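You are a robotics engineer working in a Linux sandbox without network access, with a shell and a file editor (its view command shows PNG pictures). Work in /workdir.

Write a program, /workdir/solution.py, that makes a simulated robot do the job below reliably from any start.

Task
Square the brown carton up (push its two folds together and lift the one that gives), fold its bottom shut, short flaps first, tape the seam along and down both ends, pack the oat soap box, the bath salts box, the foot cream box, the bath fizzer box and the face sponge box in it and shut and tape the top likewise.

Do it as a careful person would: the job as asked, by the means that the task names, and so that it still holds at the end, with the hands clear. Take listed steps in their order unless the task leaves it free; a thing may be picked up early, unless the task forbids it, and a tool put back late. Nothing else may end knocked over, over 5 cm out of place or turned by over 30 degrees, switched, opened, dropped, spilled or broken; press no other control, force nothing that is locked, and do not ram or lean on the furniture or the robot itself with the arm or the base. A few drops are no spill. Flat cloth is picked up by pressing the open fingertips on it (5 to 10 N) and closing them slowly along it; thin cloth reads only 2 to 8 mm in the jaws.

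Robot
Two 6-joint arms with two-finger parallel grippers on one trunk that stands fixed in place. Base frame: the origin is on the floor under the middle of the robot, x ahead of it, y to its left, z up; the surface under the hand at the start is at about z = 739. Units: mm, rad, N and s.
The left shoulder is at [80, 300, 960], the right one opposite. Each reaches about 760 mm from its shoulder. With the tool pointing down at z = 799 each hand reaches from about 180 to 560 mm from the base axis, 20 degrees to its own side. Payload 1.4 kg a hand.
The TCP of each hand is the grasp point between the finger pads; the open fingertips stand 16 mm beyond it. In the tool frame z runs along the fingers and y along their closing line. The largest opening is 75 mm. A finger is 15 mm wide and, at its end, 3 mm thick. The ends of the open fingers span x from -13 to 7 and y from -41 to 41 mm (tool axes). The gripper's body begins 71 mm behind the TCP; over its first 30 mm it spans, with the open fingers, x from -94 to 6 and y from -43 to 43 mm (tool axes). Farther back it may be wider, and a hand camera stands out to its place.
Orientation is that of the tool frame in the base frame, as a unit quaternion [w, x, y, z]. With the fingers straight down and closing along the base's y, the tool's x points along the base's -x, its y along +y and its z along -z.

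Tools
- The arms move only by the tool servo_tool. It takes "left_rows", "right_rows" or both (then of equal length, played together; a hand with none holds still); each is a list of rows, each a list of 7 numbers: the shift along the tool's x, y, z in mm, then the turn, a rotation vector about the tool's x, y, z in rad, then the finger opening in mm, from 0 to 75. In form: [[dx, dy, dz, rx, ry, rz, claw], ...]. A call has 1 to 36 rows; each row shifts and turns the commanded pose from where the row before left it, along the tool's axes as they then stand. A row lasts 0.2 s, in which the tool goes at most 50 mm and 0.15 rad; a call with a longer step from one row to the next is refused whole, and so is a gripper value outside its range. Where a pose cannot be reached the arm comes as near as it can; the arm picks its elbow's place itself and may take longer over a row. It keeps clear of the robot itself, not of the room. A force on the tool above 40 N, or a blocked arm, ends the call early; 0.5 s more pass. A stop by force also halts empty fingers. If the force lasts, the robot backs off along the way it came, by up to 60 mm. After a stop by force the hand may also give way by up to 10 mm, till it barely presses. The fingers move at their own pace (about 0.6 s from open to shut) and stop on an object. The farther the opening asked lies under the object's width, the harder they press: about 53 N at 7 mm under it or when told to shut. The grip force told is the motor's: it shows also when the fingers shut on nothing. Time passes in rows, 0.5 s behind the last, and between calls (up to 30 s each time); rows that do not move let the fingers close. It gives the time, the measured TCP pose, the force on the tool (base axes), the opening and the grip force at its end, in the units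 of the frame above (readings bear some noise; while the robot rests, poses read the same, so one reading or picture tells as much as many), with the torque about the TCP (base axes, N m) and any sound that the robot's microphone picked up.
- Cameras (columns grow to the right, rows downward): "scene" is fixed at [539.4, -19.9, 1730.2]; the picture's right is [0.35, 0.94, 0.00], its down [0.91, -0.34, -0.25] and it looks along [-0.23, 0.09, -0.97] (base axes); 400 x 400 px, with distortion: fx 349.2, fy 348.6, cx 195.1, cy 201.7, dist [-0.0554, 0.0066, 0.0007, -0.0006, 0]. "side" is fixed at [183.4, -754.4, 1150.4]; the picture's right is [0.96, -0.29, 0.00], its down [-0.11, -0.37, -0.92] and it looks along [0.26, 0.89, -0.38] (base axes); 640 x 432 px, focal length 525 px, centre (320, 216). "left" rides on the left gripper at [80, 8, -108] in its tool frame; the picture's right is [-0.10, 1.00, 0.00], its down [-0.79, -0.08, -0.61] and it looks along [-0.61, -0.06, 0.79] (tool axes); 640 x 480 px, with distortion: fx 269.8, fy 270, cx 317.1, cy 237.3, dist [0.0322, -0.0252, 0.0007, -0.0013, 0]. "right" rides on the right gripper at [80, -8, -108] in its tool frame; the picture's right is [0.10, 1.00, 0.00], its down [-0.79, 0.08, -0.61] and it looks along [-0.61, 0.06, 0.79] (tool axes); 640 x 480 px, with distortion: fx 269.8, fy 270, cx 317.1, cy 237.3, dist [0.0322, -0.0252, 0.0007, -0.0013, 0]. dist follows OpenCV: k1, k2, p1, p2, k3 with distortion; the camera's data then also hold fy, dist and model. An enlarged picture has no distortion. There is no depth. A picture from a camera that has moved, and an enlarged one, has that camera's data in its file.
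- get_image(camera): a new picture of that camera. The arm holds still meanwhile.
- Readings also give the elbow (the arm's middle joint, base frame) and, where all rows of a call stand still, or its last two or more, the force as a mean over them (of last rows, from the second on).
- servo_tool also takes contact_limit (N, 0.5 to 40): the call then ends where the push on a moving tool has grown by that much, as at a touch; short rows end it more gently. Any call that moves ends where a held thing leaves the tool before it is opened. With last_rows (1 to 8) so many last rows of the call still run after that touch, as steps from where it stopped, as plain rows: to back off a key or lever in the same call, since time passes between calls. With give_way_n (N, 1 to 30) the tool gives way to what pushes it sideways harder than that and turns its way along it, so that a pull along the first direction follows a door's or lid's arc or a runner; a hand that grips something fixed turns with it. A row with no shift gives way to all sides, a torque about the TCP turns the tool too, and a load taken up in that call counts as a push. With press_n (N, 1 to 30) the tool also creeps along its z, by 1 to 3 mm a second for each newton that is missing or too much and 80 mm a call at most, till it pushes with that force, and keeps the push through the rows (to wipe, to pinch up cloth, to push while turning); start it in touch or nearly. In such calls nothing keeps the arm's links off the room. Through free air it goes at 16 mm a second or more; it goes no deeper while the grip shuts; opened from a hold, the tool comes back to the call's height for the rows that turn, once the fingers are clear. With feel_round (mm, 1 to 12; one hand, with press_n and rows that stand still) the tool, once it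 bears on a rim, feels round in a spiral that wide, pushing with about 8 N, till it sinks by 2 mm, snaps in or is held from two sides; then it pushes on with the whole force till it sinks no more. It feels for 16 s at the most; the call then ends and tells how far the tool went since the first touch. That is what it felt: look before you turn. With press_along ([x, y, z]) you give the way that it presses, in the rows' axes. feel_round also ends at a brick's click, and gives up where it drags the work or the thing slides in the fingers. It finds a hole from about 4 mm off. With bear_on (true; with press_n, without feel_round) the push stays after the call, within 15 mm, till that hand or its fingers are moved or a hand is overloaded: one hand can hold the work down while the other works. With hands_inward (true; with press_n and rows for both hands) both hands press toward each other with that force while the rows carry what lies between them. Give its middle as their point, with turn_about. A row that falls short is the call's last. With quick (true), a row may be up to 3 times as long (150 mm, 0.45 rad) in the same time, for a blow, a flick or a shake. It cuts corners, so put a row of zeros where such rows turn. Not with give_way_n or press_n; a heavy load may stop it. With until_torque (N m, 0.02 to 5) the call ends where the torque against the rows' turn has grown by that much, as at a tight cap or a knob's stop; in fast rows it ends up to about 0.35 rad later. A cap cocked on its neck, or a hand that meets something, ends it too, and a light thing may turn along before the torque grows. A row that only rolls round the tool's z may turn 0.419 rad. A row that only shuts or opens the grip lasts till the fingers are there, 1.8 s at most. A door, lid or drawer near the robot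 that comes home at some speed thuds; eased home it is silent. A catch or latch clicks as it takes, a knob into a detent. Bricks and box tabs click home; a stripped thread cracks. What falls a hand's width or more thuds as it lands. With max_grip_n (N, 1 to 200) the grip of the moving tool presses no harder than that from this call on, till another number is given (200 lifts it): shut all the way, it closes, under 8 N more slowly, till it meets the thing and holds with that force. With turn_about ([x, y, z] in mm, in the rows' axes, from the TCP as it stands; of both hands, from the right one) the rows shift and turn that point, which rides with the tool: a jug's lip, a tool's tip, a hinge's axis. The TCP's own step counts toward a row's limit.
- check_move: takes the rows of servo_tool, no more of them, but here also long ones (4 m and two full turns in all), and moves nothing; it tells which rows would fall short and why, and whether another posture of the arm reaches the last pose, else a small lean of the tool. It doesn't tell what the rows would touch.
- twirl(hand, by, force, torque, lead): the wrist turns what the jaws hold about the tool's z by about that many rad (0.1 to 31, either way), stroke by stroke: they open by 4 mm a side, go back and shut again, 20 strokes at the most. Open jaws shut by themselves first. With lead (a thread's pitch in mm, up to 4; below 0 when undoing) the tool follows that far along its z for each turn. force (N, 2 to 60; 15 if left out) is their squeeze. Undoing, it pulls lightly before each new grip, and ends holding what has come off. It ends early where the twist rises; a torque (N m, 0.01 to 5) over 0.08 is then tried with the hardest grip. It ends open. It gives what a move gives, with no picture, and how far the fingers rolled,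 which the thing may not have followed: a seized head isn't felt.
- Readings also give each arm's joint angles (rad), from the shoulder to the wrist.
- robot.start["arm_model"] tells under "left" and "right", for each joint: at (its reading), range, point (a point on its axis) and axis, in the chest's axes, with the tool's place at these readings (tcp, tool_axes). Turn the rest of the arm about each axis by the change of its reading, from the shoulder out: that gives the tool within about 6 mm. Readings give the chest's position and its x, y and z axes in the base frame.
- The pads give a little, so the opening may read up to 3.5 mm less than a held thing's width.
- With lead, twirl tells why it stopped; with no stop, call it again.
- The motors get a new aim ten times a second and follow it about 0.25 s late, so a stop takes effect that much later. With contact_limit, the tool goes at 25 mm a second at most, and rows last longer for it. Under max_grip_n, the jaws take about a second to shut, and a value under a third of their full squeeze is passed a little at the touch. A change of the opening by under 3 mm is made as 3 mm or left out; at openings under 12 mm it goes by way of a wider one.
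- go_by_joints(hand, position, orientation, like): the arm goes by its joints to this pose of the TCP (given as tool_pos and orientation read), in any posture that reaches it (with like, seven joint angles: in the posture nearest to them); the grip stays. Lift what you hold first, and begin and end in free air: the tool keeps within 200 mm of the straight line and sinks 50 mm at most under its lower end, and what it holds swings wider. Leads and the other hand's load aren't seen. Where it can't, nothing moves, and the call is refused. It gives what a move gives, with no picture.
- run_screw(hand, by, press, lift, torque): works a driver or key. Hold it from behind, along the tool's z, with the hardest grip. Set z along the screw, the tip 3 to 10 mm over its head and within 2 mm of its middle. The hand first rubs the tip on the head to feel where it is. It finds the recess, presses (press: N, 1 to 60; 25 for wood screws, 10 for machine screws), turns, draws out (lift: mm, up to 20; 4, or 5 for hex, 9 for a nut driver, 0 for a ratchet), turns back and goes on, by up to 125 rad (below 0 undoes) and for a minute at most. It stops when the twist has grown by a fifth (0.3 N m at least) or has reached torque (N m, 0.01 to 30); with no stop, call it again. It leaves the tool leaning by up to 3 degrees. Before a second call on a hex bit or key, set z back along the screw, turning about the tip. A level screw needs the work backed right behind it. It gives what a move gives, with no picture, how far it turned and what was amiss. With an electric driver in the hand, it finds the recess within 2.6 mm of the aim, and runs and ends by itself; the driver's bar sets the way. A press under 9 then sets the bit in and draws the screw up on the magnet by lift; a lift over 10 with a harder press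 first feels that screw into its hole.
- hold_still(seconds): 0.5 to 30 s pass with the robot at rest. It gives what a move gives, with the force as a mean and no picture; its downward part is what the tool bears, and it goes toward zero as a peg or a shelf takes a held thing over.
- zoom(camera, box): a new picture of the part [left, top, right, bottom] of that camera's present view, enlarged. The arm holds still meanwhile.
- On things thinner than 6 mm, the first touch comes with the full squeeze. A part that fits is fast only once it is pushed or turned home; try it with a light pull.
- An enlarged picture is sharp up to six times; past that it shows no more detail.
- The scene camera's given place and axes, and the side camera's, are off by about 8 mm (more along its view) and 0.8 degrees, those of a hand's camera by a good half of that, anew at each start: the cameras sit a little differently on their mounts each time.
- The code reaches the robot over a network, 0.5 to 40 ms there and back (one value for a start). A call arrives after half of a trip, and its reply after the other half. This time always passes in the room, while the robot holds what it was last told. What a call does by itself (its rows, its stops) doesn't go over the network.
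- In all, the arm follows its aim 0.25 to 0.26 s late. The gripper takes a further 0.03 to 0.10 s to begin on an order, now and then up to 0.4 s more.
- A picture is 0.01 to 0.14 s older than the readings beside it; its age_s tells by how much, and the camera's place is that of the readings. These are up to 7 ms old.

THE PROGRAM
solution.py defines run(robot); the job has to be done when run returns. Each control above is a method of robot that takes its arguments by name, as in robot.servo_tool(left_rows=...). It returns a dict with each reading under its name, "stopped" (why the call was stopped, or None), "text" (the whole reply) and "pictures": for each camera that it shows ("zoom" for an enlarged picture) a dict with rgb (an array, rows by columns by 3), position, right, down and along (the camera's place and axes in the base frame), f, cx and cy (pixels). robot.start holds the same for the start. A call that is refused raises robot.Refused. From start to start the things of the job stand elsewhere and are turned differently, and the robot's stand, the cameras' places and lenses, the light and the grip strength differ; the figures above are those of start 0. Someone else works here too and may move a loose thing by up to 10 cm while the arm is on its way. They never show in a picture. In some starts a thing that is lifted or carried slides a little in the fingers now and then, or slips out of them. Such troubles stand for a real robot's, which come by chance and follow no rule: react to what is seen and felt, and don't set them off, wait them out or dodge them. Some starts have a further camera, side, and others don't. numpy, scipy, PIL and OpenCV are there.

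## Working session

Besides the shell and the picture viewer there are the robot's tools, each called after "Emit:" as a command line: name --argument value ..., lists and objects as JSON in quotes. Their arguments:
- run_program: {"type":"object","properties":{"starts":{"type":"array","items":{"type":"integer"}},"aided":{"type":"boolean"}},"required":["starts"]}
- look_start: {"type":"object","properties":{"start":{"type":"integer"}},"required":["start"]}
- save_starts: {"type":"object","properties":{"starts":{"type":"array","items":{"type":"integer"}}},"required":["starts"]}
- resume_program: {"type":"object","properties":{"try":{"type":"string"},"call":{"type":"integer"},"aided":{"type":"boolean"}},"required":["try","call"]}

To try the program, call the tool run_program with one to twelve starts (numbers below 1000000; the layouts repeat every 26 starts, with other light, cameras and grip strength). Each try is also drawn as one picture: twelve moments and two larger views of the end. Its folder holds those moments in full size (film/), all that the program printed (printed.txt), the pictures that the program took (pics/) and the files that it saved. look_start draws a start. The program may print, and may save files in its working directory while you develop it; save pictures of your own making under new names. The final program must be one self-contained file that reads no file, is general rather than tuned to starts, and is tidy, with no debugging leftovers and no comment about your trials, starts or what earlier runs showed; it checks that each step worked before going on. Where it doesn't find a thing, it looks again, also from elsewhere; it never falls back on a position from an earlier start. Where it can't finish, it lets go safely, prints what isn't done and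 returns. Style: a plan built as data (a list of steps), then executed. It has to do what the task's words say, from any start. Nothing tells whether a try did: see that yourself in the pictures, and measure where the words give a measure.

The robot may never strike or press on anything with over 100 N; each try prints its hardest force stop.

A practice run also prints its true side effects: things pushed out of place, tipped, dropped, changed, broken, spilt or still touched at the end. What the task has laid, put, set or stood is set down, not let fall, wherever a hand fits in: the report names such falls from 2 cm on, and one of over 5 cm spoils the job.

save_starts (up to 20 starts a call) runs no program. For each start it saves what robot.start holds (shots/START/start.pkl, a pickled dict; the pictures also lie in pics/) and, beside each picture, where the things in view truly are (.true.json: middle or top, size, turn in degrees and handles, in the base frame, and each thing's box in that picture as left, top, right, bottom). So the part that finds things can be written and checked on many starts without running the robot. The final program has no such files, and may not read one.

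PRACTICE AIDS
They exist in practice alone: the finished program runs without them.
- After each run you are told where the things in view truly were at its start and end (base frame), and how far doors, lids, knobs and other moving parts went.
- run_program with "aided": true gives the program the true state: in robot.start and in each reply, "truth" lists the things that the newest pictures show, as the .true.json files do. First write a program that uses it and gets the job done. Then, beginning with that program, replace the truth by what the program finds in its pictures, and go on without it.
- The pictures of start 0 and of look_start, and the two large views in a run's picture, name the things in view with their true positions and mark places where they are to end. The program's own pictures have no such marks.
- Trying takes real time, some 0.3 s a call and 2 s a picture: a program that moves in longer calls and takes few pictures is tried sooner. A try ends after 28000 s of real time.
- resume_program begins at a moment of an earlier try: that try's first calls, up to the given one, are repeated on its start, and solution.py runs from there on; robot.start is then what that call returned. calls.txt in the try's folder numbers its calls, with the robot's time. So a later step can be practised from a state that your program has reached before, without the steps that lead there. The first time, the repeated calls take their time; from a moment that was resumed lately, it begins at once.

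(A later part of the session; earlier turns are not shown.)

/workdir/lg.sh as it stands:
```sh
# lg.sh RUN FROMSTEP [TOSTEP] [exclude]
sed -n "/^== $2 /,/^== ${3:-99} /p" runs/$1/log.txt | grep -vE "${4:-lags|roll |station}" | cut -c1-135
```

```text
truly, at the end (base frame, mm): brown carton middle [447.0, -118.0, 794.0], turned 137.0 degrees; oat soap box middle [463.0, -95.0, 764.0], turned -43.0 degrees; brown carton inside top [499.0, -62.0, 749.0], turned 137.0 degrees; bath salts box middle [532.0, -24.0, 767.0], turned -43.0 degrees; foot cream box middle [497.0, -63.0, 764.0], turned -43.0 degrees; bath fizzer box middle [480.0, -84.0, 800.0], turned -133.0 degrees; face sponge box middle [523.0, -34.0, 801.0], turned 137.0 degrees; brown carton front top flap middle [473.0, -90.0, 844.0], turned to 90.3 degrees (shut 90.0, open 0.0); red tape gun middle [394.0, -457.0, 777.0], turned -13.0 degrees; tape tray middle [401.0, -458.0, 748.0], turned -105.0 degrees; brown carton right top flap middle [445.0, -12.0, 840.0], turned to 90.0 degrees (shut 90.0, open 0.0); brown carton right wall middle [417.0, 15.0, 794.0], turned to 90.0 degrees (shut 90.0, open 0.0); brown carton left top flap middle [553.0, -112.0, 840.0], turned to 90.0 degrees (shut 90.0, open 0.0); brown carton back top flap middle [526.0, -33.0, 844.0], turned to 90.3 degrees (shut 90.0, open 0.0); brown carton left wall middle [581.0, -138.0, 794.0], turned to 90.0 degrees (shut 90.0, open 0.0); brown carton right bottom flap middle [445.0, -12.0, 747.0], turned to 89.7 degrees (shut 90.0, open 0.0)
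truly, parts that move: brown carton back bottom flap turns from 90 (shut) to 0 (open) degrees: 0 at the start, -2.2 to 90.3 on the way, 90 at the end; brown carton right bottom flap turns from 90 (shut) to 0 (open) degrees: -0 at the start, -0.6 to 145.9 on the way, 89.7 at the end; brown carton front bottom flap turns from 90 (shut) to 0 (open) degrees: 0 at the start, 0 to 90.3 on the way, 90 at the end; brown carton left bottom flap turns from 90 (shut) to 0 (open) degrees: 0 at the start, 0 to 143.2 on the way, 89.7 at the end; brown carton back wall turns from 90 (shut) to 0 (open) degrees: 178 at the start, 45 to 178 on the way, 90 at the end; brown carton right wall turns from 90 (shut) to 0 (open) degrees: 2 at the start, 2 to 135 on the way, 90 at the end; brown carton left wall turns from 90 (shut) to 0 (open) degrees: 2 at the start, 2 to 135 on the way, 90 at the end; brown carton back top flap turns from 90 (shut) to 0 (open) degrees: 0 at the start, 0 to 90.3 on the way, 90.3 at the end
[11] the gap between the boxes is too narrow
[14] the arms have no room for packing the bath fizzer box
[14] the bath fizzer box has been moved out of the hand's reach
last step 18

start 30: the program ran to its end; ended at 2461 s after 1150 calls; force stops 0; side effects: none; picture: runs/091_start30/film.png
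truly, at the start (base frame, mm): brown carton middle [322.0, -82.0, 742.0], turned -93.0 degrees; oat soap box middle [433.0, 145.0, 764.0], turned 3.0 degrees; brown carton inside top [278.0, -79.0, 819.0], turned -93.0 degrees; bath salts box middle [427.0, 235.0, 767.0], turned 8.0 degrees; foot cream box middle [527.0, 199.0, 764.0], turned -83.0 degrees; bath fizzer box middle [611.0, 160.0, 768.0], turned -89.0 degrees; face sponge box middle [601.0, 250.0, 763.0], turned -80.0 degrees; brown carton left bottom flap middle [239.0, -42.0, 749.0], turned to 0.0 degrees (shut 90.0, open 0.0); gift tray middle [513.0, 198.0, 747.0], turned -85.0 degrees; brown carton left wall middle [324.0, -47.0, 749.0], turned to 2.0 degrees (shut 90.0, open 0.0); brown carton front bottom flap middle [233.0, -77.0, 742.0], turned to 0.0 degrees (shut 90.0, open 0.0); brown carton left top flap middle [409.0, -52.0, 749.0], turned to 0.0 degrees (shut 90.0, open 0.0); brown carton front top flap middle [411.0, -87.0, 742.0], turned to 0.0 degrees (shut 90.0, open 0.0); brown carton back bottom flap middle [224.0, -226.0, 752.0], turned to 0.0 degrees (shut 90.0, open 0.0); brown carton back wall middle [313.0, -232.0, 752.0], turned to 178.0 degrees (shut 90.0, open 0.0); brown carton right bottom flap middle [226.0, -262.0, 745.0], turned to -0.0 degrees (shut 90.0, open 0.0)
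truly, at the end (base frame, mm): oat soap box middle [378.0, -187.0, 764.0], turned -62.0 degrees; brown carton inside top [423.0, -167.0, 748.0], turned -62.0 degrees; bath salts box middle [466.0, -142.0, 767.0], turned -62.0 degrees; foot cream box middle [423.0, -165.0, 764.0], turned -63.0 degrees; bath fizzer box middle [396.0, -179.0, 800.0], turned -153.0 degrees; face sponge box middle [453.0, -147.0, 801.0], turned -63.0 degrees; brown carton back top flap middle [389.0, -186.0, 844.0], turned to 90.3 degrees (shut 90.0, open 0.0); brown carton back wall middle [355.0, -203.0, 793.0], turned to 90.5 degrees (shut 90.0, open 0.0); brown carton right top flap middle [457.0, -233.0, 840.0], turned to 90.0 degrees (shut 90.0, open 0.0); brown carton left top flap middle [389.0, -102.0, 840.0], turned to 90.0 degrees (shut 90.0, open 0.0); brown carton front top flap middle [457.0, -149.0, 844.0], turned to 90.3 degrees (shut 90.0, open 0.0); brown carton right wall middle [475.0, -266.0, 793.0], turned to 89.5 degrees (shut 90.0, open 0.0); brown carton back bottom flap middle [389.0, -186.0, 742.0], turned to 90.0 degrees (shut 90.0, open 0.0); brown carton left wall middle [371.0, -68.0, 793.0], turned to 89.5 degrees (shut 90.0, open 0.0); brown carton right bottom flap middle [457.0, -233.0, 746.0], turned to 89.7 degrees (shut 90.0, open 0.0); red tape gun middle [298.0, -535.0, 779.0], turned -17.0 degrees
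truly, parts that move: brown carton left bottom flap turns from 90 (shut) to 0 (open) degrees: 0 at the start, 0 to 143.6 on the way, 89.7 at the end; brown carton left wall turns from 90 (shut) to 0 (open) degrees: 2 at the start, 2 to 135 on the way, 89.5 at the end; brown carton front bottom flap turns from 90 (shut) to 0 (open) degrees: 0 at the start, 0 to 90.3 on the way, 89.8 at the end; brown carton left top flap turns from 90 (shut) to 0 (open) degrees: 0 at the start, -1.5 to 143.5 on the way, 90 at the end; brown carton front top flap turns from 90 (shut) to 0 (open) degrees: 0 at the start, -6.7 to 90.4 on the way, 90.3 at the end; brown carton back bottom flap turns from 90 (shut) to 0 (open) degrees: 0 at the start, -4.8 to 90.3 on the way, 90 at the end; brown carton back wall turns from 90 (shut) to 0 (open) degrees: 178 at the start, 45 to 178 on the way, 90.5 at the end; brown carton right bottom flap turns from 90 (shut) to 0 (open) degrees: -0 at the start, -0 to 145.7 on the way, 89.7 at the end
[5] a long flap has not been folded
last step 18

start 32: the program ran to its end; ended at 1001 s after 475 calls; force stops 1, the hardest at 50 N; side effects: none; picture: runs/091_start32/film.png
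truly, at the start (base frame, mm): brown carton middle [359.0, -161.0, 745.0], turned -129.0 degrees; oat soap box middle [443.0, 56.0, 766.0], turned -26.0 degrees; brown carton inside top [324.0, -132.0, 822.0], turned -129.0 degrees; bath salts box middle [481.0, 138.0, 769.0], turned -21.0 degrees; foot cream box middle [552.0, 58.0, 766.0], turned -112.0 degrees; bath fizzer box middle [607.0, -17.0, 770.0], turned -118.0 degrees; face sponge box middle [641.0, 67.0, 765.0], turned -109.0 degrees; brown carton left bottom flap middle [315.0, -80.0, 752.0], turned to 0.0 degrees (shut 90.0, open 0.0); brown carton front bottom flap middle [290.0, -104.0, 745.0], turned to 0.0 degrees (shut 90.0, open 0.0); brown carton left wall middle [381.0, -133.0, 752.0], turned to 2.0 degrees (shut 90.0, open 0.0); brown carton back bottom flap middle [195.0, -220.0, 754.0], turned to 0.0 degrees (shut 90.0, open 0.0); brown carton back wall middle [264.0, -277.0, 754.0], turned to 178.0 degrees (shut 90.0, open 0.0); brown carton left top flap middle [447.0, -187.0, 752.0], turned to 0.0 degrees (shut 90.0, open 0.0); gift tray middle [539.0, 63.0, 750.0], turned -114.0 degrees; brown carton front top flap middle [427.0, -217.0, 745.0], turned to 0.0 degrees (shut 90.0, open 0.0); brown carton right bottom flap middle [176.0, -250.0, 748.0], turned to -0.0 degrees (shut 90.0, open 0.0)
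truly, at the end (base frame, mm): brown carton middle [444.0, -184.0, 870.0], turned -24.0 degrees; oat soap box middle [449.0, 71.0, 766.0], turned -29.0 degrees; brown carton inside top [475.0, -113.0, 914.0], turned -24.0 degrees; bath salts box middle [491.0, 151.0, 769.0], turned -24.0 degrees; foot cream box middle [557.0, 67.0, 766.0], turned -115.0 degrees; bath fizzer box middle [612.0, -5.0, 770.0], turned -114.0 degrees; face sponge box middle [647.0, 70.0, 765.0], turned -112.0 degrees; brown carton left bottom flap middle [407.0, -84.0, 919.0], turned to 87.0 degrees (shut 90.0, open 0.0); brown carton left wall middle [372.0, -68.0, 870.0], turned to 89.6 degrees (shut 90.0, open 0.0); brown carton front bottom flap middle [452.0, -164.0, 953.0], turned to 33.1 degrees (shut 90.0, open 0.0); brown carton back bottom flap middle [506.0, -43.0, 959.0], turned to 0.5 degrees (shut 90.0, open 0.0); brown carton left top flap middle [373.0, -69.0, 785.0], turned to 1.1 degrees (shut 90.0, open 0.0); brown carton back wall middle [506.0, -43.0, 870.0], turned to 90.4 degrees (shut 90.0, open 0.0); brown carton right bottom flap middle [543.0, -143.0, 919.0], turned to 87.0 degrees (shut 90.0, open 0.0); brown carton back top flap middle [504.0, -47.0, 781.0], turned to 5.9 degrees (shut 90.0, open 0.0); brown carton front top flap middle [444.0, -184.0, 781.0], turned to -0.3 degrees (shut 90.0, open 0.0)
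truly, parts that move: brown carton left bottom flap turns from 90 (shut) to 0 (open) degrees: 0 at the start, 0 to 145 on the way, 87 at the end; brown carton front bottom flap turns from 90 (shut) to 0 (open) degrees: 0 at the start, -2.1 to 60.8 on the way, 33.1 at the end; brown carton left wall turns from 90 (shut) to 0 (open) degrees: 2 at the start, 2 to 100 on the way, 89.6 at the end; brown carton back bottom flap turns from 90 (shut) to 0 (open) degrees: 0 at the start, -1.7 to 0.6 on the way, 0.5 at the end; brown carton back wall turns from 90 (shut) to 0 (open) degrees: 178 at the start, 45 to 178 on the way, 90.4 at the end; brown carton left top flap turns from 90 (shut) to 0 (open) degrees: 0 at the start, 0 to 1.4 on the way, 1.1 at the end; brown carton front top flap turns from 90 (shut) to 0 (open) degrees: 0 at the start, -2.5 to 1.5 on the way, -0.3 at the end; brown carton right bottom flap turns from 90 (shut) to 0 (open) degrees: -0 at the start, -0 to 144.5 on the way, 87 at the end
[4] a short flap does not stay down
[4] stopped in row 18 (left hand): the force on the tool passed its limit 
[5] a long flap has not been folded
[5] a long flap has not been folded
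[5] a long flap has not been folded
[5] a long flap has not been folded
[5] STOPPED
last step 5

start 34: the program ran to its end; ended at 1628 s after 860 calls; force stops 0; side effects: none; picture: runs/091_start34/film.png
truly, at the start (base frame, mm): brown carton middle [470.0, 48.0, 747.0], turned -81.0 degrees; oat soap box middle [322.0, 308.0, 768.0], turned -14.0 degrees; brown carton inside top [426.0, 41.0, 824.0], turned -81.0 degrees; bath salts box middle [343.0, 395.0, 771.0], turned -9.0 degrees; foot cream box middle [428.0, 331.0, 768.0], turned -100.0 degrees; bath fizzer box middle [496.0, 269.0, 772.0], turned -106.0 degrees; face sponge box middle [513.0, 357.0, 767.0], turned -97.0 degrees; brown carton front bottom flap middle [382.0, 34.0, 747.0], turned to 0.0 degrees (shut 90.0, open 0.0); brown carton left bottom flap middle [381.0, 70.0, 754.0], turned to 0.0 degrees (shut 90.0, open 0.0); gift tray middle [414.0, 334.0, 752.0], turned -102.0 degrees; brown carton back bottom flap middle [405.0, -114.0, 756.0], turned to 0.0 degrees (shut 90.0, open 0.0); brown carton right bottom flap middle [414.0, -148.0, 750.0], turned to -0.0 degrees (shut 90.0, open 0.0); brown carton left wall middle [465.0, 82.0, 754.0], turned to 2.0 degrees (shut 90.0, open 0.0); brown carton back wall middle [493.0, -101.0, 756.0], turned to 178.0 degrees (shut 90.0, open 0.0); brown carton right wall middle [498.0, -135.0, 750.0], turned to 2.0 degrees (shut 90.0, open 0.0); brown carton left top flap middle [549.0, 95.0, 754.0], turned to 0.0 degrees (shut 90.0, open 0.0)
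truly, at the end (base frame, mm): brown carton middle [562.0, 34.0, 798.0], turned -37.0 degrees; oat soap box middle [485.0, -66.0, 769.0], turned -37.0 degrees; brown carton inside top [516.0, -28.0, 753.0], turned -37.0 degrees; bath salts box middle [547.0, 11.0, 772.0], turned -36.0 degrees; foot cream box middle [518.0, -29.0, 769.0], turned -37.0 degrees; bath fizzer box middle [500.0, -52.0, 805.0], turned -130.0 degrees; face sponge box middle [539.0, 3.0, 806.0], turned -37.0 degrees; gift tray middle [414.0, 334.0, 752.0], turned -102.0 degrees; brown carton left wall middle [427.0, 38.0, 798.0], turned to 89.5 degrees (shut 90.0, open 0.0); brown carton back wall middle [471.0, -90.0, 798.0], turned to 90.5 degrees (shut 90.0, open 0.0); brown carton back top flap middle [494.0, -60.0, 848.0], turned to 90.2 degrees (shut 90.0, open 0.0); brown carton left top flap middle [457.0, 16.0, 845.0], turned to 90.0 degrees (shut 90.0, open 0.0); red tape gun middle [524.0, -340.0, 781.0], turned 11.0 degrees; tape tray middle [538.0, -331.0, 752.0], turned -81.0 degrees; brown carton right top flap middle [576.0, -72.0, 845.0], turned to 90.1 degrees (shut 90.0, open 0.0); brown carton left bottom flap middle [457.0, 16.0, 751.0], turned to 89.7 degrees (shut 90.0, open 0.0)
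truly, parts that move: brown carton front bottom flap turns from 90 (shut) to 0 (open) degrees: 0 at the start, 0 to 90.3 on the way, 90 at the end; brown carton left bottom flap turns from 90 (shut) to 0 (open) degrees: 0 at the start, -0.9 to 143.1 on the way, 89.7 at the end; brown carton back bottom flap turns from 90 (shut) to 0 (open) degrees: 0 at the start, -4.7 to 90.3 on the way, 90 at the end; brown carton right bottom flap turns from 90 (shut) to 0 (open) degrees: -0 at the start, -0.3 to 146.1 on the way, 89.7 at the end; brown carton left wall turns from 90 (shut) to 0 (open) degrees: 2 at the start, 2 to 135 on the way, 89.5 at the end; brown carton back wall turns from 90 (shut) to 0 (open) degrees: 178 at the start, 45 to 178 on the way, 90.5 at the end; brown carton right wall turns from 90 (shut) to 0 (open) degrees: 2 at the start, 2 to 135 on the way, 89.5 at the end; brown carton left top flap turns from 90 (shut) to 0 (open) degrees: 0 at the start, -0.3 to 143.2 on the way, 90 at the end
[7] the fingertips have slipped
last step 18

start 35: the program ran to its end; ended at 1268 s after 644 calls; force stops 0; side effects: none; picture: runs/091_start35/film.png
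truly, at the start (base frame, mm): oat soap box middle [556.0, 3.0, 765.0], turned 43.0 degrees; brown carton inside top [468.0, -195.0, 820.0], turned -116.0 degrees; bath salts box middle [493.0, 68.0, 768.0], turned 48.0 degrees; foot cream box middle [593.0, 105.0, 765.0], turned -43.0 degrees; bath fizzer box middle [682.0, 129.0, 769.0], turned -49.0 degrees; face sponge box middle [617.0, 191.0, 764.0], turned -40.0 degrees; brown carton back bottom flap middle [363.0, -311.0, 753.0], turned to 0.0 degrees (shut 90.0, open 0.0); brown carton right bottom flap middle [351.0, -344.0, 746.0], turned to -0.0 degrees (shut 90.0, open 0.0); brown carton front bottom flap middle [428.0, -176.0, 744.0], turned to 0.0 degrees (shut 90.0, open 0.0); brown carton left bottom flap middle [447.0, -146.0, 750.0], turned to 0.0 degrees (shut 90.0, open 0.0); brown carton back wall middle [443.0, -349.0, 753.0], turned to 178.0 degrees (shut 90.0, open 0.0); brown carton right wall middle [428.0, -381.0, 746.0], turned to 2.0 degrees (shut 90.0, open 0.0); brown carton left wall middle [524.0, -183.0, 750.0], turned to 2.0 degrees (shut 90.0, open 0.0); brown carton back top flap middle [523.0, -388.0, 753.0], turned to 0.0 degrees (shut 90.0, open 0.0); brown carton right top flap middle [504.0, -418.0, 746.0], turned to -0.0 degrees (shut 90.0, open 0.0); brown carton front top flap middle [588.0, -253.0, 744.0], turned to 0.0 degrees (shut 90.0, open 0.0)
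truly, at the end (base frame, mm): brown carton middle [623.0, -211.0, 897.0], turned -93.0 degrees; oat soap box middle [560.0, 9.0, 765.0], turned 45.0 degrees; brown carton inside top [667.0, -213.0, 821.0], turned -93.0 degrees; bath salts box middle [493.0, 68.0, 768.0], turned 49.0 degrees; foot cream box middle [593.0, 106.0, 765.0], turned -42.0 degrees; bath fizzer box middle [682.0, 131.0, 769.0], turned -48.0 degrees; face sponge box middle [617.0, 192.0, 764.0], turned -39.0 degrees; brown carton left top flap middle [543.0, -95.0, 820.0], turned to -0.1 degrees (shut 90.0, open 0.0); brown carton front top flap middle [534.0, -207.0, 897.0], turned to 1.1 degrees (shut 90.0, open 0.0); brown carton right top flap middle [533.0, -319.0, 821.0], turned to 0.1 degrees (shut 90.0, open 0.0); brown carton left wall middle [628.0, -99.0, 820.0], turned to 89.9 degrees (shut 90.0, open 0.0); gift tray middle [584.0, 96.0, 748.0], turned -44.0 degrees; brown carton left bottom flap middle [673.0, -140.0, 820.0], turned to 89.7 degrees (shut 90.0, open 0.0); brown carton right wall middle [617.0, -323.0, 820.0], turned to 89.9 degrees (shut 90.0, open 0.0); brown carton back top flap middle [534.0, -207.0, 744.0], turned to 0.9 degrees (shut 90.0, open 0.0); red tape gun middle [426.0, -551.0, 780.0], turned -110.0 degrees
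truly, parts that move: brown carton back bottom flap turns from 90 (shut) to 0 (open) degrees: 0 at the start, -2.4 to 90.4 on the way, 90 at the end; brown carton right bottom flap turns from 90 (shut) to 0 (open) degrees: -0 at the start, -1.2 to 143.7 on the way, 89.7 at the end; brown carton front bottom flap turns from 90 (shut) to 0 (open) degrees: 0 at the start, 0 to 90.4 on the way, 89.9 at the end; brown carton left bottom flap turns from 90 (shut) to 0 (open) degrees: 0 at the start, 0 to 142.8 on the way, 89.7 at the end; brown carton back wall turns from 90 (shut) to 0 (open) degrees: 178 at the start, 45 to 178 on the way, 90.1 at the end; brown carton right wall turns from 90 (shut) to 0 (open) degrees: 2 at the start, 2 to 135 on the way, 89.9 at the end; brown carton left wall turns from 90 (shut) to 0 (open) degrees: 2 at the start, 2 to 101.1 on the way, 89.9 at the end; brown carton back top flap turns from 90 (shut) to 0 (open) degrees: 0 at the start, -0.2 to 2 on the way, 0.9 at the end
[6] the tape is missing in 2 places
[7] the fingertips have slipped
[7] the carton has not rolled over
[7] the carton has not rolled over
[7] the carton has not rolled over
[7] STOPPED
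last step 7

start 38: the program ran to its end; ended at 1121 s after 490 calls; force stops 0; side effects: none; picture: runs/091_start38/film.png
truly, at the start (base frame, mm): brown carton middle [422.0, -18.0, 740.0], turned -105.0 degrees; oat soap box middle [442.0, 204.0, 762.0], turned 86.0 degrees; brown carton inside top [379.0, -6.0, 817.0], turned -105.0 degrees; bath salts box middle [352.0, 209.0, 765.0], turned 91.0 degrees; foot cream box middle [400.0, 304.0, 762.0], turned 0.0 degrees; bath fizzer box middle [449.0, 383.0, 766.0], turned -6.0 degrees; face sponge box middle [359.0, 384.0, 761.0], turned 3.0 degrees; brown carton front bottom flap middle [336.0, 5.0, 740.0], turned to 0.0 degrees (shut 90.0, open 0.0); brown carton back bottom flap middle [298.0, -140.0, 749.0], turned to 0.0 degrees (shut 90.0, open 0.0); brown carton left bottom flap middle [349.0, 38.0, 747.0], turned to 0.0 degrees (shut 90.0, open 0.0); brown carton right bottom flap middle [292.0, -175.0, 743.0], turned to -0.0 degrees (shut 90.0, open 0.0); gift tray middle [400.0, 290.0, 745.0], turned -2.0 degrees; brown carton back wall middle [383.0, -163.0, 749.0], turned to 178.0 degrees (shut 90.0, open 0.0); brown carton left wall middle [431.0, 16.0, 747.0], turned to 2.0 degrees (shut 90.0, open 0.0); brown carton right wall middle [374.0, -197.0, 743.0], turned to 2.0 degrees (shut 90.0, open 0.0); brown carton front top flap middle [508.0, -41.0, 740.0], turned to 0.0 degrees (shut 90.0, open 0.0)
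truly, at the end (base frame, mm): brown carton middle [503.0, -176.0, 894.0], turned -99.0 degrees; oat soap box middle [444.0, 215.0, 762.0], turned 91.0 degrees; brown carton inside top [547.0, -183.0, 817.0], turned -99.0 degrees; bath salts box middle [355.0, 218.0, 765.0], turned 96.0 degrees; foot cream box middle [400.0, 305.0, 762.0], turned 0.0 degrees; bath fizzer box middle [449.0, 384.0, 766.0], turned -6.0 degrees; face sponge box middle [359.0, 384.0, 761.0], turned 3.0 degrees; brown carton right wall middle [487.0, -287.0, 817.0], turned to 89.8 degrees (shut 90.0, open 0.0); brown carton left wall middle [520.0, -66.0, 817.0], turned to 89.8 degrees (shut 90.0, open 0.0); brown carton left top flap middle [436.0, -53.0, 817.0], turned to 0.1 degrees (shut 90.0, open 0.0); brown carton right bottom flap middle [539.0, -256.0, 817.0], turned to 89.9 degrees (shut 90.0, open 0.0); brown carton front bottom flap middle [553.0, -184.0, 856.0], turned to 90.2 degrees (shut 90.0, open 0.0); brown carton front top flap middle [415.0, -163.0, 893.0], turned to 0.9 degrees (shut 90.0, open 0.0); brown carton right top flap middle [403.0, -274.0, 817.0], turned to 1.4 degrees (shut 90.0, open 0.0); brown carton left bottom flap middle [561.0, -111.0, 817.0], turned to 89.9 degrees (shut 90.0, open 0.0); brown carton back bottom flap middle [553.0, -184.0, 779.0], turned to 90.2 degrees (shut 90.0, open 0.0)
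truly, parts that move: brown carton front bottom flap turns from 90 (shut) to 0 (open) degrees: 0 at the start, -3.8 to 90.3 on the way, 90.2 at the end; brown carton back bottom flap turns from 90 (shut) to 0 (open) degrees: 0 at the start, -3 to 90.3 on the way, 90.2 at the end; brown carton left bottom flap turns from 90 (shut) to 0 (open) degrees: 0 at the start, 0 to 143.9 on the way, 89.9 at the end; brown carton right bottom flap turns from 90 (shut) to 0 (open) degrees: -0 at the start, -0 to 143.2 on the way, 89.9 at the end; brown carton back wall turns from 90 (shut) to 0 (open) degrees: 178 at the start, 45 to 178 on the way, 90.2 at the end; brown carton left wall turns from 90 (shut) to 0 (open) degrees: 2 at the start, 2 to 97.1 on the way, 89.8 at the end; brown carton right wall turns from 90 (shut) to 0 (open) degrees: 2 at the start, 2 to 135 on the way, 89.8 at the end; brown carton front top flap turns from 90 (shut) to 0 (open) degrees: 0 at the start, 0 to 1.5 on the way, 0.9 at the end
[7] the fingertips have slipped
[7] the fingertips have slipped
[7] the fingertips have slipped
[7] the fingertips have slipped
[7] STOPPED
last step 7

start 39: the program ran to its end; ended at 1751 s after 885 calls; force stops 0; side effects: none; picture: runs/091_start39/film.png
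truly, at the start (base frame, mm): brown carton middle [474.0, 43.0, 743.0], turned -93.0 degrees; oat soap box middle [369.0, 291.0, 764.0], turned 28.0 degrees; brown carton inside top [430.0, 45.0, 820.0], turned -93.0 degrees; bath salts box middle [325.0, 370.0, 767.0], turned 33.0 degrees; foot cream box middle [432.0, 380.0, 764.0], turned -58.0 degrees; bath fizzer box middle [524.0, 380.0, 768.0], turned -64.0 degrees; face sponge box middle [477.0, 457.0, 763.0], turned -55.0 degrees; brown carton front bottom flap middle [385.0, 47.0, 743.0], turned to 0.0 degrees (shut 90.0, open 0.0); brown carton back bottom flap middle [378.0, -102.0, 752.0], turned to 0.0 degrees (shut 90.0, open 0.0); brown carton left bottom flap middle [391.0, 82.0, 750.0], turned to 0.0 degrees (shut 90.0, open 0.0); gift tray middle [419.0, 373.0, 748.0], turned -60.0 degrees; brown carton right bottom flap middle [380.0, -138.0, 746.0], turned to -0.0 degrees (shut 90.0, open 0.0); brown carton back wall middle [467.0, -107.0, 752.0], turned to 178.0 degrees (shut 90.0, open 0.0); brown carton left wall middle [476.0, 78.0, 750.0], turned to 2.0 degrees (shut 90.0, open 0.0); brown carton right wall middle [465.0, -142.0, 746.0], turned to 2.0 degrees (shut 90.0, open 0.0); brown carton front top flap middle [563.0, 39.0, 743.0], turned to 0.0 degrees (shut 90.0, open 0.0)
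truly, at the end (base frame, mm): brown carton middle [566.0, -5.0, 794.0], turned -40.0 degrees; oat soap box middle [482.0, -99.0, 764.0], turned -40.0 degrees; brown carton inside top [516.0, -63.0, 749.0], turned -40.0 degrees; bath salts box middle [548.0, -25.0, 767.0], turned -40.0 degrees; foot cream box middle [516.0, -65.0, 765.0], turned -41.0 degrees; bath fizzer box middle [492.0, -92.0, 800.0], turned 140.0 degrees; face sponge box middle [538.0, -35.0, 801.0], turned -41.0 degrees; gift tray middle [419.0, 373.0, 748.0], turned -60.0 degrees; brown carton back top flap middle [493.0, -95.0, 844.0], turned to 90.3 degrees (shut 90.0, open 0.0); brown carton back wall middle [469.0, -124.0, 794.0], turned to 91.4 degrees (shut 90.0, open 0.0); brown carton left top flap middle [462.0, -16.0, 841.0], turned to 90.0 degrees (shut 90.0, open 0.0); brown carton left wall middle [432.0, 8.0, 794.0], turned to 88.6 degrees (shut 90.0, open 0.0); brown carton right top flap middle [573.0, -112.0, 841.0], turned to 90.0 degrees (shut 90.0, open 0.0); brown carton back bottom flap middle [493.0, -95.0, 743.0], turned to 90.0 degrees (shut 90.0, open 0.0); brown carton front top flap middle [541.0, -34.0, 844.0], turned to 90.3 degrees (shut 90.0, open 0.0)
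truly, parts that move: brown carton front bottom flap turns from 90 (shut) to 0 (open) degrees: 0 at the start, 0 to 90.3 on the way, 90 at the end; brown carton back bottom flap turns from 90 (shut) to 0 (open) degrees: 0 at the start, -1.7 to 90.3 on the way, 90 at the end; brown carton left bottom flap turns from 90 (shut) to 0 (open) degrees: 0 at the start, -2.7 to 143.1 on the way, 89.7 at the end; brown carton right bottom flap turns from 90 (shut) to 0 (open) degrees: -0 at the start, -0 to 145.8 on the way, 89.7 at the end; brown carton back wall turns from 90 (shut) to 0 (open) degrees: 178 at the start, 45 to 178 on the way, 91.4 at the end; brown carton left wall turns from 90 (shut) to 0 (open) degrees: 2 at the start, 2 to 135 on the way, 88.6 at the end; brown carton right wall turns from 90 (shut) to 0 (open) degrees: 2 at the start, 2 to 135 on the way, 88.6 at the end; brown carton front top flap turns from 90 (shut) to 0 (open) degrees: 0 at the start, -1.5 to 90.3 on the way, 90.3 at the end
[10] the oat soap box has slipped from the fingers
last step 18
```

```bash
cd /workdir; sh lg.sh 091_start38 7 8 "roll " ; sh lg.sh 091_start35 7 8 "roll "
```

```text
== 7 turn the carton over (815 s, #351)
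  station -0.21 (352 -71.5 94.8 222) 
  slide 0.19 (411,-91/118 [ 0. 82. 10.] ((0 55 55) (-75 10 30))) 
  lags  (0,-1/2,7 0,-1/4,5 1,0/0,1 1,1/-4,-2 2,2/-2,0 3,2/-1,-2 3,0/-2,-1 3,1/-1,-2 2,1/-3,-1 2,2/-2,-2) 
   saw carton 409,-91 az115 sk0.2 f-1,-2,0,0 q60 | err 0,0,0 a-0.5 sk-0.2 f0,-99,-99,1
  station -0.15 (334 -161 91.3 151) 
  slide 0.30 (334,-161/91 [117.   0.  10.] ((0 10 45) (75 25 45))) 
turn the carton over: the fingertips have slipped
  tips [ 78.7 -31.3 -60.6] [-116.7  -87.6  -49.2] [630, 441, 202, 192, 146]
#379 L e[  6 -18  20] F[0 0 0] w0 R e[-16   7   8] F[ 2 -2  0] w0 c[ 444 -125  865] az107 w-89 th89.8 kb90 fb90 lb90 rb90
   saw carton 441,-126 az108 sk-0.8 f-1,-4,0,0 q61,30,36 | err -3,-2,0 a0.4 sk-0.2 f0,-99,0,1
  station -0.18 (351 -136 92.1 123) 
  slide 0.30 (350,-136/92 [117.   0.  10.] ((0 10 55) (75 25 55))) 
  lags  (1,0/4,7 0,-1/3,4 0,2/2,0 0,3/1,0 -3,2/1,-2 -2,1/0,-2 0,2/1,-2 0,11/6,-11 1,11/2,-10 1,10/2,-10) 
   saw carton 456,-128 az100 sk-0.4 f-1,-1,0,-1 q65 | err 0,0,0 a0.0 sk-0.2 f-99,-99,0,1
  station -0.15 (336 -158 92.3 140) 
  slide 0.30 (335,-157/92 [117.   0.  10.] ((0 10 45) (75 25 45))) 
turn the carton over: the fingertips have slipped
  tips [ 95.2 -71.2 -58.8] [-108.3  -99.1  -46.2] [630, 441, 202, 192, 146]
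#419 L e[  6 -19  18] F[ 1 -1  0] w0 R e[-16   8   5] F[ 2 -2  0] w0 c[ 459 -150  865] az99 w-89 th89.8 kb90 fb90 lb90 rb90
   saw carton 460,-151 az99 sk-0.4 f-1,-1,1,0 q62,38,42 | err 1,-1,0 a-0.5 sk-0.2 f0,-99,-99,1
  station -0.15 (340 -161 91.2 136) 
  slide 0.30 (340,-161/91 [117.   0.  10.] ((0 10 55) (75 25 55))) 
turn the carton over: the fingertips have slipped
  tips [109.4 -72.6 -56.4] [-99.2 -95.3 -47. ] [630, 441, 202, 192, 146]
#442 L e[ -1 -17  15] F[ 1  0 -1] w0 R e[-14   6   6] F[ 0  0 -1] w0 c[ 464 -158  865] az97 w-89 th89.8 kb90 fb90 lb90 rb90
   saw carton 465,-160 az97 sk-0.5 f-2,-2,0,0 q64,37,44 | err 0,-2,0 a0.5 sk-0.2 f0,-99,-99,1
  station -0.16 (345 -170 89.8 136) 
  slide 0.21 (344,-169/89 [117.   0.  10.] ((0 25 30) (-75 25 55))) 
  lags  (0,0/7,8 2,-3/2,6 0,2/3,-1 -1,4/1,-2 -5,3/2,-3 -3,4/0,-3 -1,3/0,-3 0,4/-1,-2 0,3/0,-3 0,4/0,-2 0,4/0,-1) 
   saw carton 348,-172 az90 sk-0.7 f-3,-1,1,0 q63 | err 0,-1,0 a-0.1 sk-0.2 f-99,-99,0,1
  station -0.07 (348 -172 90.4 0) 
  turning the carton over 0.43 (0 10 55) 
  turning the carton over -0.03 (0 10 30) 
turn the carton over: the fingertips have slipped
  tips [ 95.2 134.5 -99.5] [-84.  138.5 -91.6] [630, 444, 146]
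#485 L e[-11 -23  18] F[0 0 1] w0 R e[-13  32  10] F[-1  0 -1] w0 c[ 503 -177  817] az81 w0 th89.8 kb90 fb90 lb90 rb90 rt1
STOPPED
== 7 turn the carton over (884 s, #443)
  station 0.08 (434 -245 97.9 223) 
  slide 0.22 (456,-189/123 [60. 82. 10.] ((0 55 55) (75 10 30))) 
  lags  (0,0/7,3 -1,-1/6,2 5,1/0,1 4,2/0,0 3,0/-3,-1 1,1/-3,-2 2,2/-2,-1 2,1/-3,-1 3,1/-3,-1 3,1/-3,-1) 
   saw carton 454,-192 az124 sk-0.2 f-1,0,1,0 q60 | err -2,0,-1 a-0.7 sk-0.2 f0,0,-99,1
  station 0.12 (424 -252 100 115) 
  slide 0.23 (424,-252/100 [117.   0.  10.] ((0 10 45) (75 40 45))) 
  lags  (1,0/7,5 0,0/4,2 0,0/2,1 0,1/2,0 0,3/0,-1 -3,0/1,-2 -1,2/2,-1 0,1/1,-2 -1,2/1,-1 -1,2/1,-1) 
   saw carton 427,-250 az99 sk-0.2 f0,0,1,0 q59 | err -1,0,-1 a0.2 sk-0.2 f0,-99,-99,1
  station 0.16 (427 -250 99.1 0) 
  turning the carton over 0.37 (0 40 30) 
  turning the carton over 0.16 (0 55 55) 
turn the carton over: the fingertips have slipped
  tips [  89.1   38.3 -124.4] [-75.6  50.  -83.2] [630, 444, 146]
#488 L e[-16 -31  31] F[0 1 1] w0 R e[-23  38 -10] F[ 0  0 -1] w0 c[ 712 -230  835] az84 w31 th89.8 rb90
   saw carton 640,-222 az85 sk0.2 f1,-1,0,2 q27,59,31 | err 21,-44,-48 a121.3 sk-0.2 f0,1,0,1
  station 0.11 (475 -222 89.6 173) 
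  slide 0.26 (475,-221/89 [117. -35.  10.] ((75 40 45) (0 40 45))) 
  lags  (0,0/7,7 0,-2/5,4 3,2/2,-1 3,6/2,-3 2,2/-2,-5 0,3/0,-4 0,2/1,-4 0,4/1,-2 0,3/0,-3 -1,2/1,-4 1,3/0,-3 1,3/0,-3) 
   saw carton 481,-221 az88 sk-0.0 f3,0,1,1 q57 | err -1,1,0 a0.7 sk-0.2 f0,1,0,1
  station 0.25 (481 -221 88.1 0) 
  turning the carton over 0.26 (0 40 30) 
  turning the carton over 0.45 (0 40 45) 
  lags  (0,0/9,8 0,-1/4,5 2,2/5,-2 1,4/4,-5 0,4/3,-5 3,6/-2,-3 -3,6/3,-7 1,7/0,-5 0,6/-1,-7 0,6/0,-7) 
   saw carton 623,-222 az88 sk0.4 f1,0,1,1 q36,65,43 | err -1,1,0 a0.6 sk-0.2 f0,-99,0,1
turn the carton over: the carton has not rolled over
  tips [ 231.4 -136.3   92.8] [-149.1 -157.3  174. ] [630, 448]
#538 L e[-1 -2 -6] F[ 1 -1 -1] w75 R e[-1  0 -5] F[0 0 1] w75 c[ 623 -223  820] az87 w0 th89.8 lb90
   saw carton 621,-223 az87 sk-0.1 f3,0,-1,1 q63 | err -2,0,0 a0.1 sk-0.2 f0,-99,0,1
  station 0.12 (486 -203 87.8 136) 
  slide 0.26 (486,-203/87 [117. -35.  10.] ((0 55 30) (0 40 45))) 
  lags  (1,0/8,6 0,-2/4,4 3,4/2,-1 3,7/2,-3 -1,4/0,-5 0,4/0,-5 -1,4/0,-5 -1,3/0,-5 0,4/2,-5 0,4/1,-4 1,4/1,-4) 
   saw carton 490,-203 az87 sk0.0 f0,0,1,1 q64 | err -1,0,0 a0.5 sk-0.2 f0,-99,0,1
  station 0.25 (490 -203 88 0) 
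  turning the carton over 0.26 (0 40 30) 
  turning the carton over 0.48 (0 40 45) 
  lags  (1,0/10,6 0,-1/5,5 2,2/4,-2 2,5/4,-4 0,4/5,-6 0,6/0,-4 -1,6/0,-6 0,7/-2,-5 0,6/0,-7 0,7/1,-6) 
   saw carton 631,-206 az87 sk0.1 f0,0,-1,0 q40,63,43 | err -1,1,0 a0.5 sk-0.1 f0,1,0,1
turn the carton over: the carton has not rolled over
  tips [ 233.6 -137.4   96.2] [-123.8 -156.4  185.7] [630, 448]
#588 L e[-1  0 -5] F[ 0  0 -2] w75 R e[ 1  0 -7] F[1 0 0] w75 c[ 632 -208  820] az86 w0 th89.9 lb90
   saw carton 630,-207 az86 sk0.9 f3,0,-1,0 q62 | err -2,1,0 a-0.1 sk-0.1 f0,1,0,1
  station 0.12 (480 -207 86.8 150) 
  slide 0.26 (480,-206/86 [117. -35.  10.] ((0 55 30) (0 40 45))) 
  lags  (0,-1/8,7 0,-1/5,5 3,3/4,-2 3,6/2,-4 -2,4/-3,-6 -1,4/-2,-5 -1,4/0,-5 0,4/1,-5 0,4/3,-4 0,4/1,-5 0,4/0,-3 0,4/0,-3) 
   saw carton 485,-205 az86 sk0.0 f6,3,0,1 q57 | err -2,2,0 a0.4 sk-0.1 f0,1,0,1
  station 0.25 (485 -205 86.8 0) 
  turning the carton over 0.25 (0 40 30) 
  turning the carton over 0.49 (0 40 45) 
  lags  (0,-1/10,7 0,-2/5,6 2,3/6,-1 2,5/4,-3 0,4/2,-6 0,7/0,-4 0,5/0,-7 0,6/0,-6 0,6/-1,-6 2,7/0,-6) 
   saw carton 622,-211 az87 sk0.2 f1,1,0,1 q36,64,45 | err -1,1,0 a0.3 sk-0.1 f0,1,0,1
turn the carton over: the carton has not rolled over
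  tips [ 231.6 -136.3   88.6] [-125.5 -156.1  182.3] [630, 448]
#639 L e[ 2 -1 -6] F[ 0 -1  0] w75 R e[ 0 -2 -7] F[2 0 0] w75 c[ 623 -211  820] az87 w0 th89.9 lb90 ft1
STOPPED
```

```bash
cd /workdir && for r in 2 19 21 34; do echo "#### $r"; sh lg.sh 091_start$r 7 9 "roll |station|lags" | grep -B2 -A3 "slipped" | cut -c1-125; done
```

```text
#### 2
  turning the carton over 0.54 (0 10 45) 
  turning the carton over 0.36 (0 55 55) 
turn the carton over: the fingertips have slipped
  tips [  97.7   93.7 -106.5] [-76.8  94.9 -93. ] [630, 444, 146]
#427 L e[  1 -18  13] F[-1  1  0] w0 R e[-20  37   0] F[0 1 0] w0 c[472 -62 812] az131 w0 th90.0 kb90 fb90 lb90 rb90
   saw carton 472,-61 az131 sk0.2 f-2,0,3,2 q34,64,36 | err 1,0,1 a0.4 sk0.0 f0,-99,0,1
--
== 8 bring it within reach (973 s, #475)
  slide 0.24 (508,-57/86 [117.  35.  10.] ((0 10 45) (75 40 45))) 
bring it within reach: the fingertips have slipped
  tips [110.5  60.1 -24.4] [-71.6 104.5 -42.2] [630, 546, 202, 192, 146]
#484 L e[  2 -18  17] F[-1  1  0] w0 R e[-16  26  -1] F[ 0  0 -1] w0 c[614 -41 785] az109 w89 th90.0 kb90 lb90 rb90
   saw carton 614,-41 az110 sk1.0 f1,2,1,1 q57,31,52 | err 0,0,2 a0.4 sk0.0 f0,1,0,1
#### 19
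  turning the carton over 0.31 (0 10 55) 
  turning the carton over 0.37 (0 40 45) 
turn the carton over: the fingertips have slipped
  tips [  94.    93.  -102.7] [ -82.5   88.9 -101.7] [630, 444, 146]
#430 L e[ -6 -23  10] F[ 2 -1  0] w0 R e[-28  31   9] F[-2  1  0] w0 c[545  31 818] az89 w0 th90.7 kb90 fb90 lb90 rb90
   saw carton 544,29 az89 sk0.5 f-1,-2,0,3 q41,55,31 | err 56,45,-21 a-78.0 sk0.7 f0,1,0,1
#### 21
  turning the carton over 0.32 (0 10 55) 
  turning the carton over 0.13 (0 10 30) 
turn the carton over: the fingertips have slipped
  tips [  98.1   96.4 -106.5] [-91.   94.  -99.9] [630, 444, 146]
#402 L e[ -5 -16  14] F[-1  2  1] w0 R e[-14  30   7] F[-1 -1 -1] w0 c[ 458 -139  825] az71 w0 th89.4 kb90 fb90 lb90 rb90
   saw carton 456,-140 az72 sk-0.3 f0,-1,-1,1 q34,61,31 | err -3,-1,1 a0.3 sk-0.6 f0,1,0,1
#### 34
   saw carton 467,-27 az133 sk-0.8 f-1,0,0,0 q58 | err -1,-1,-1 a0.5 sk-0.5 f0,-99,-99,0
  slide 0.26 (422,-27/105 [117. -35.  10.] ((0 10 45) (75 40 45))) 
turn the carton over: the fingertips have slipped
  tips [136.8 -12.  -59.2] [ -37.1 -118.8  -40. ] [630, 441, 202, 192, 146]
#377 L e[  7 -14  18] F[0 0 1] w0 R e[-18   7  -1] F[ 0  0 -1] w0 c[463 -24 872] az111 w-89 th89.5 kb90 fb90 lb90 rb90
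   saw carton 463,-26 az112 sk0.3 f-2,0,0,0 q50,55,55 | err 0,-2,-1 a0.6 sk-0.5 f0,-99,-99,0
```

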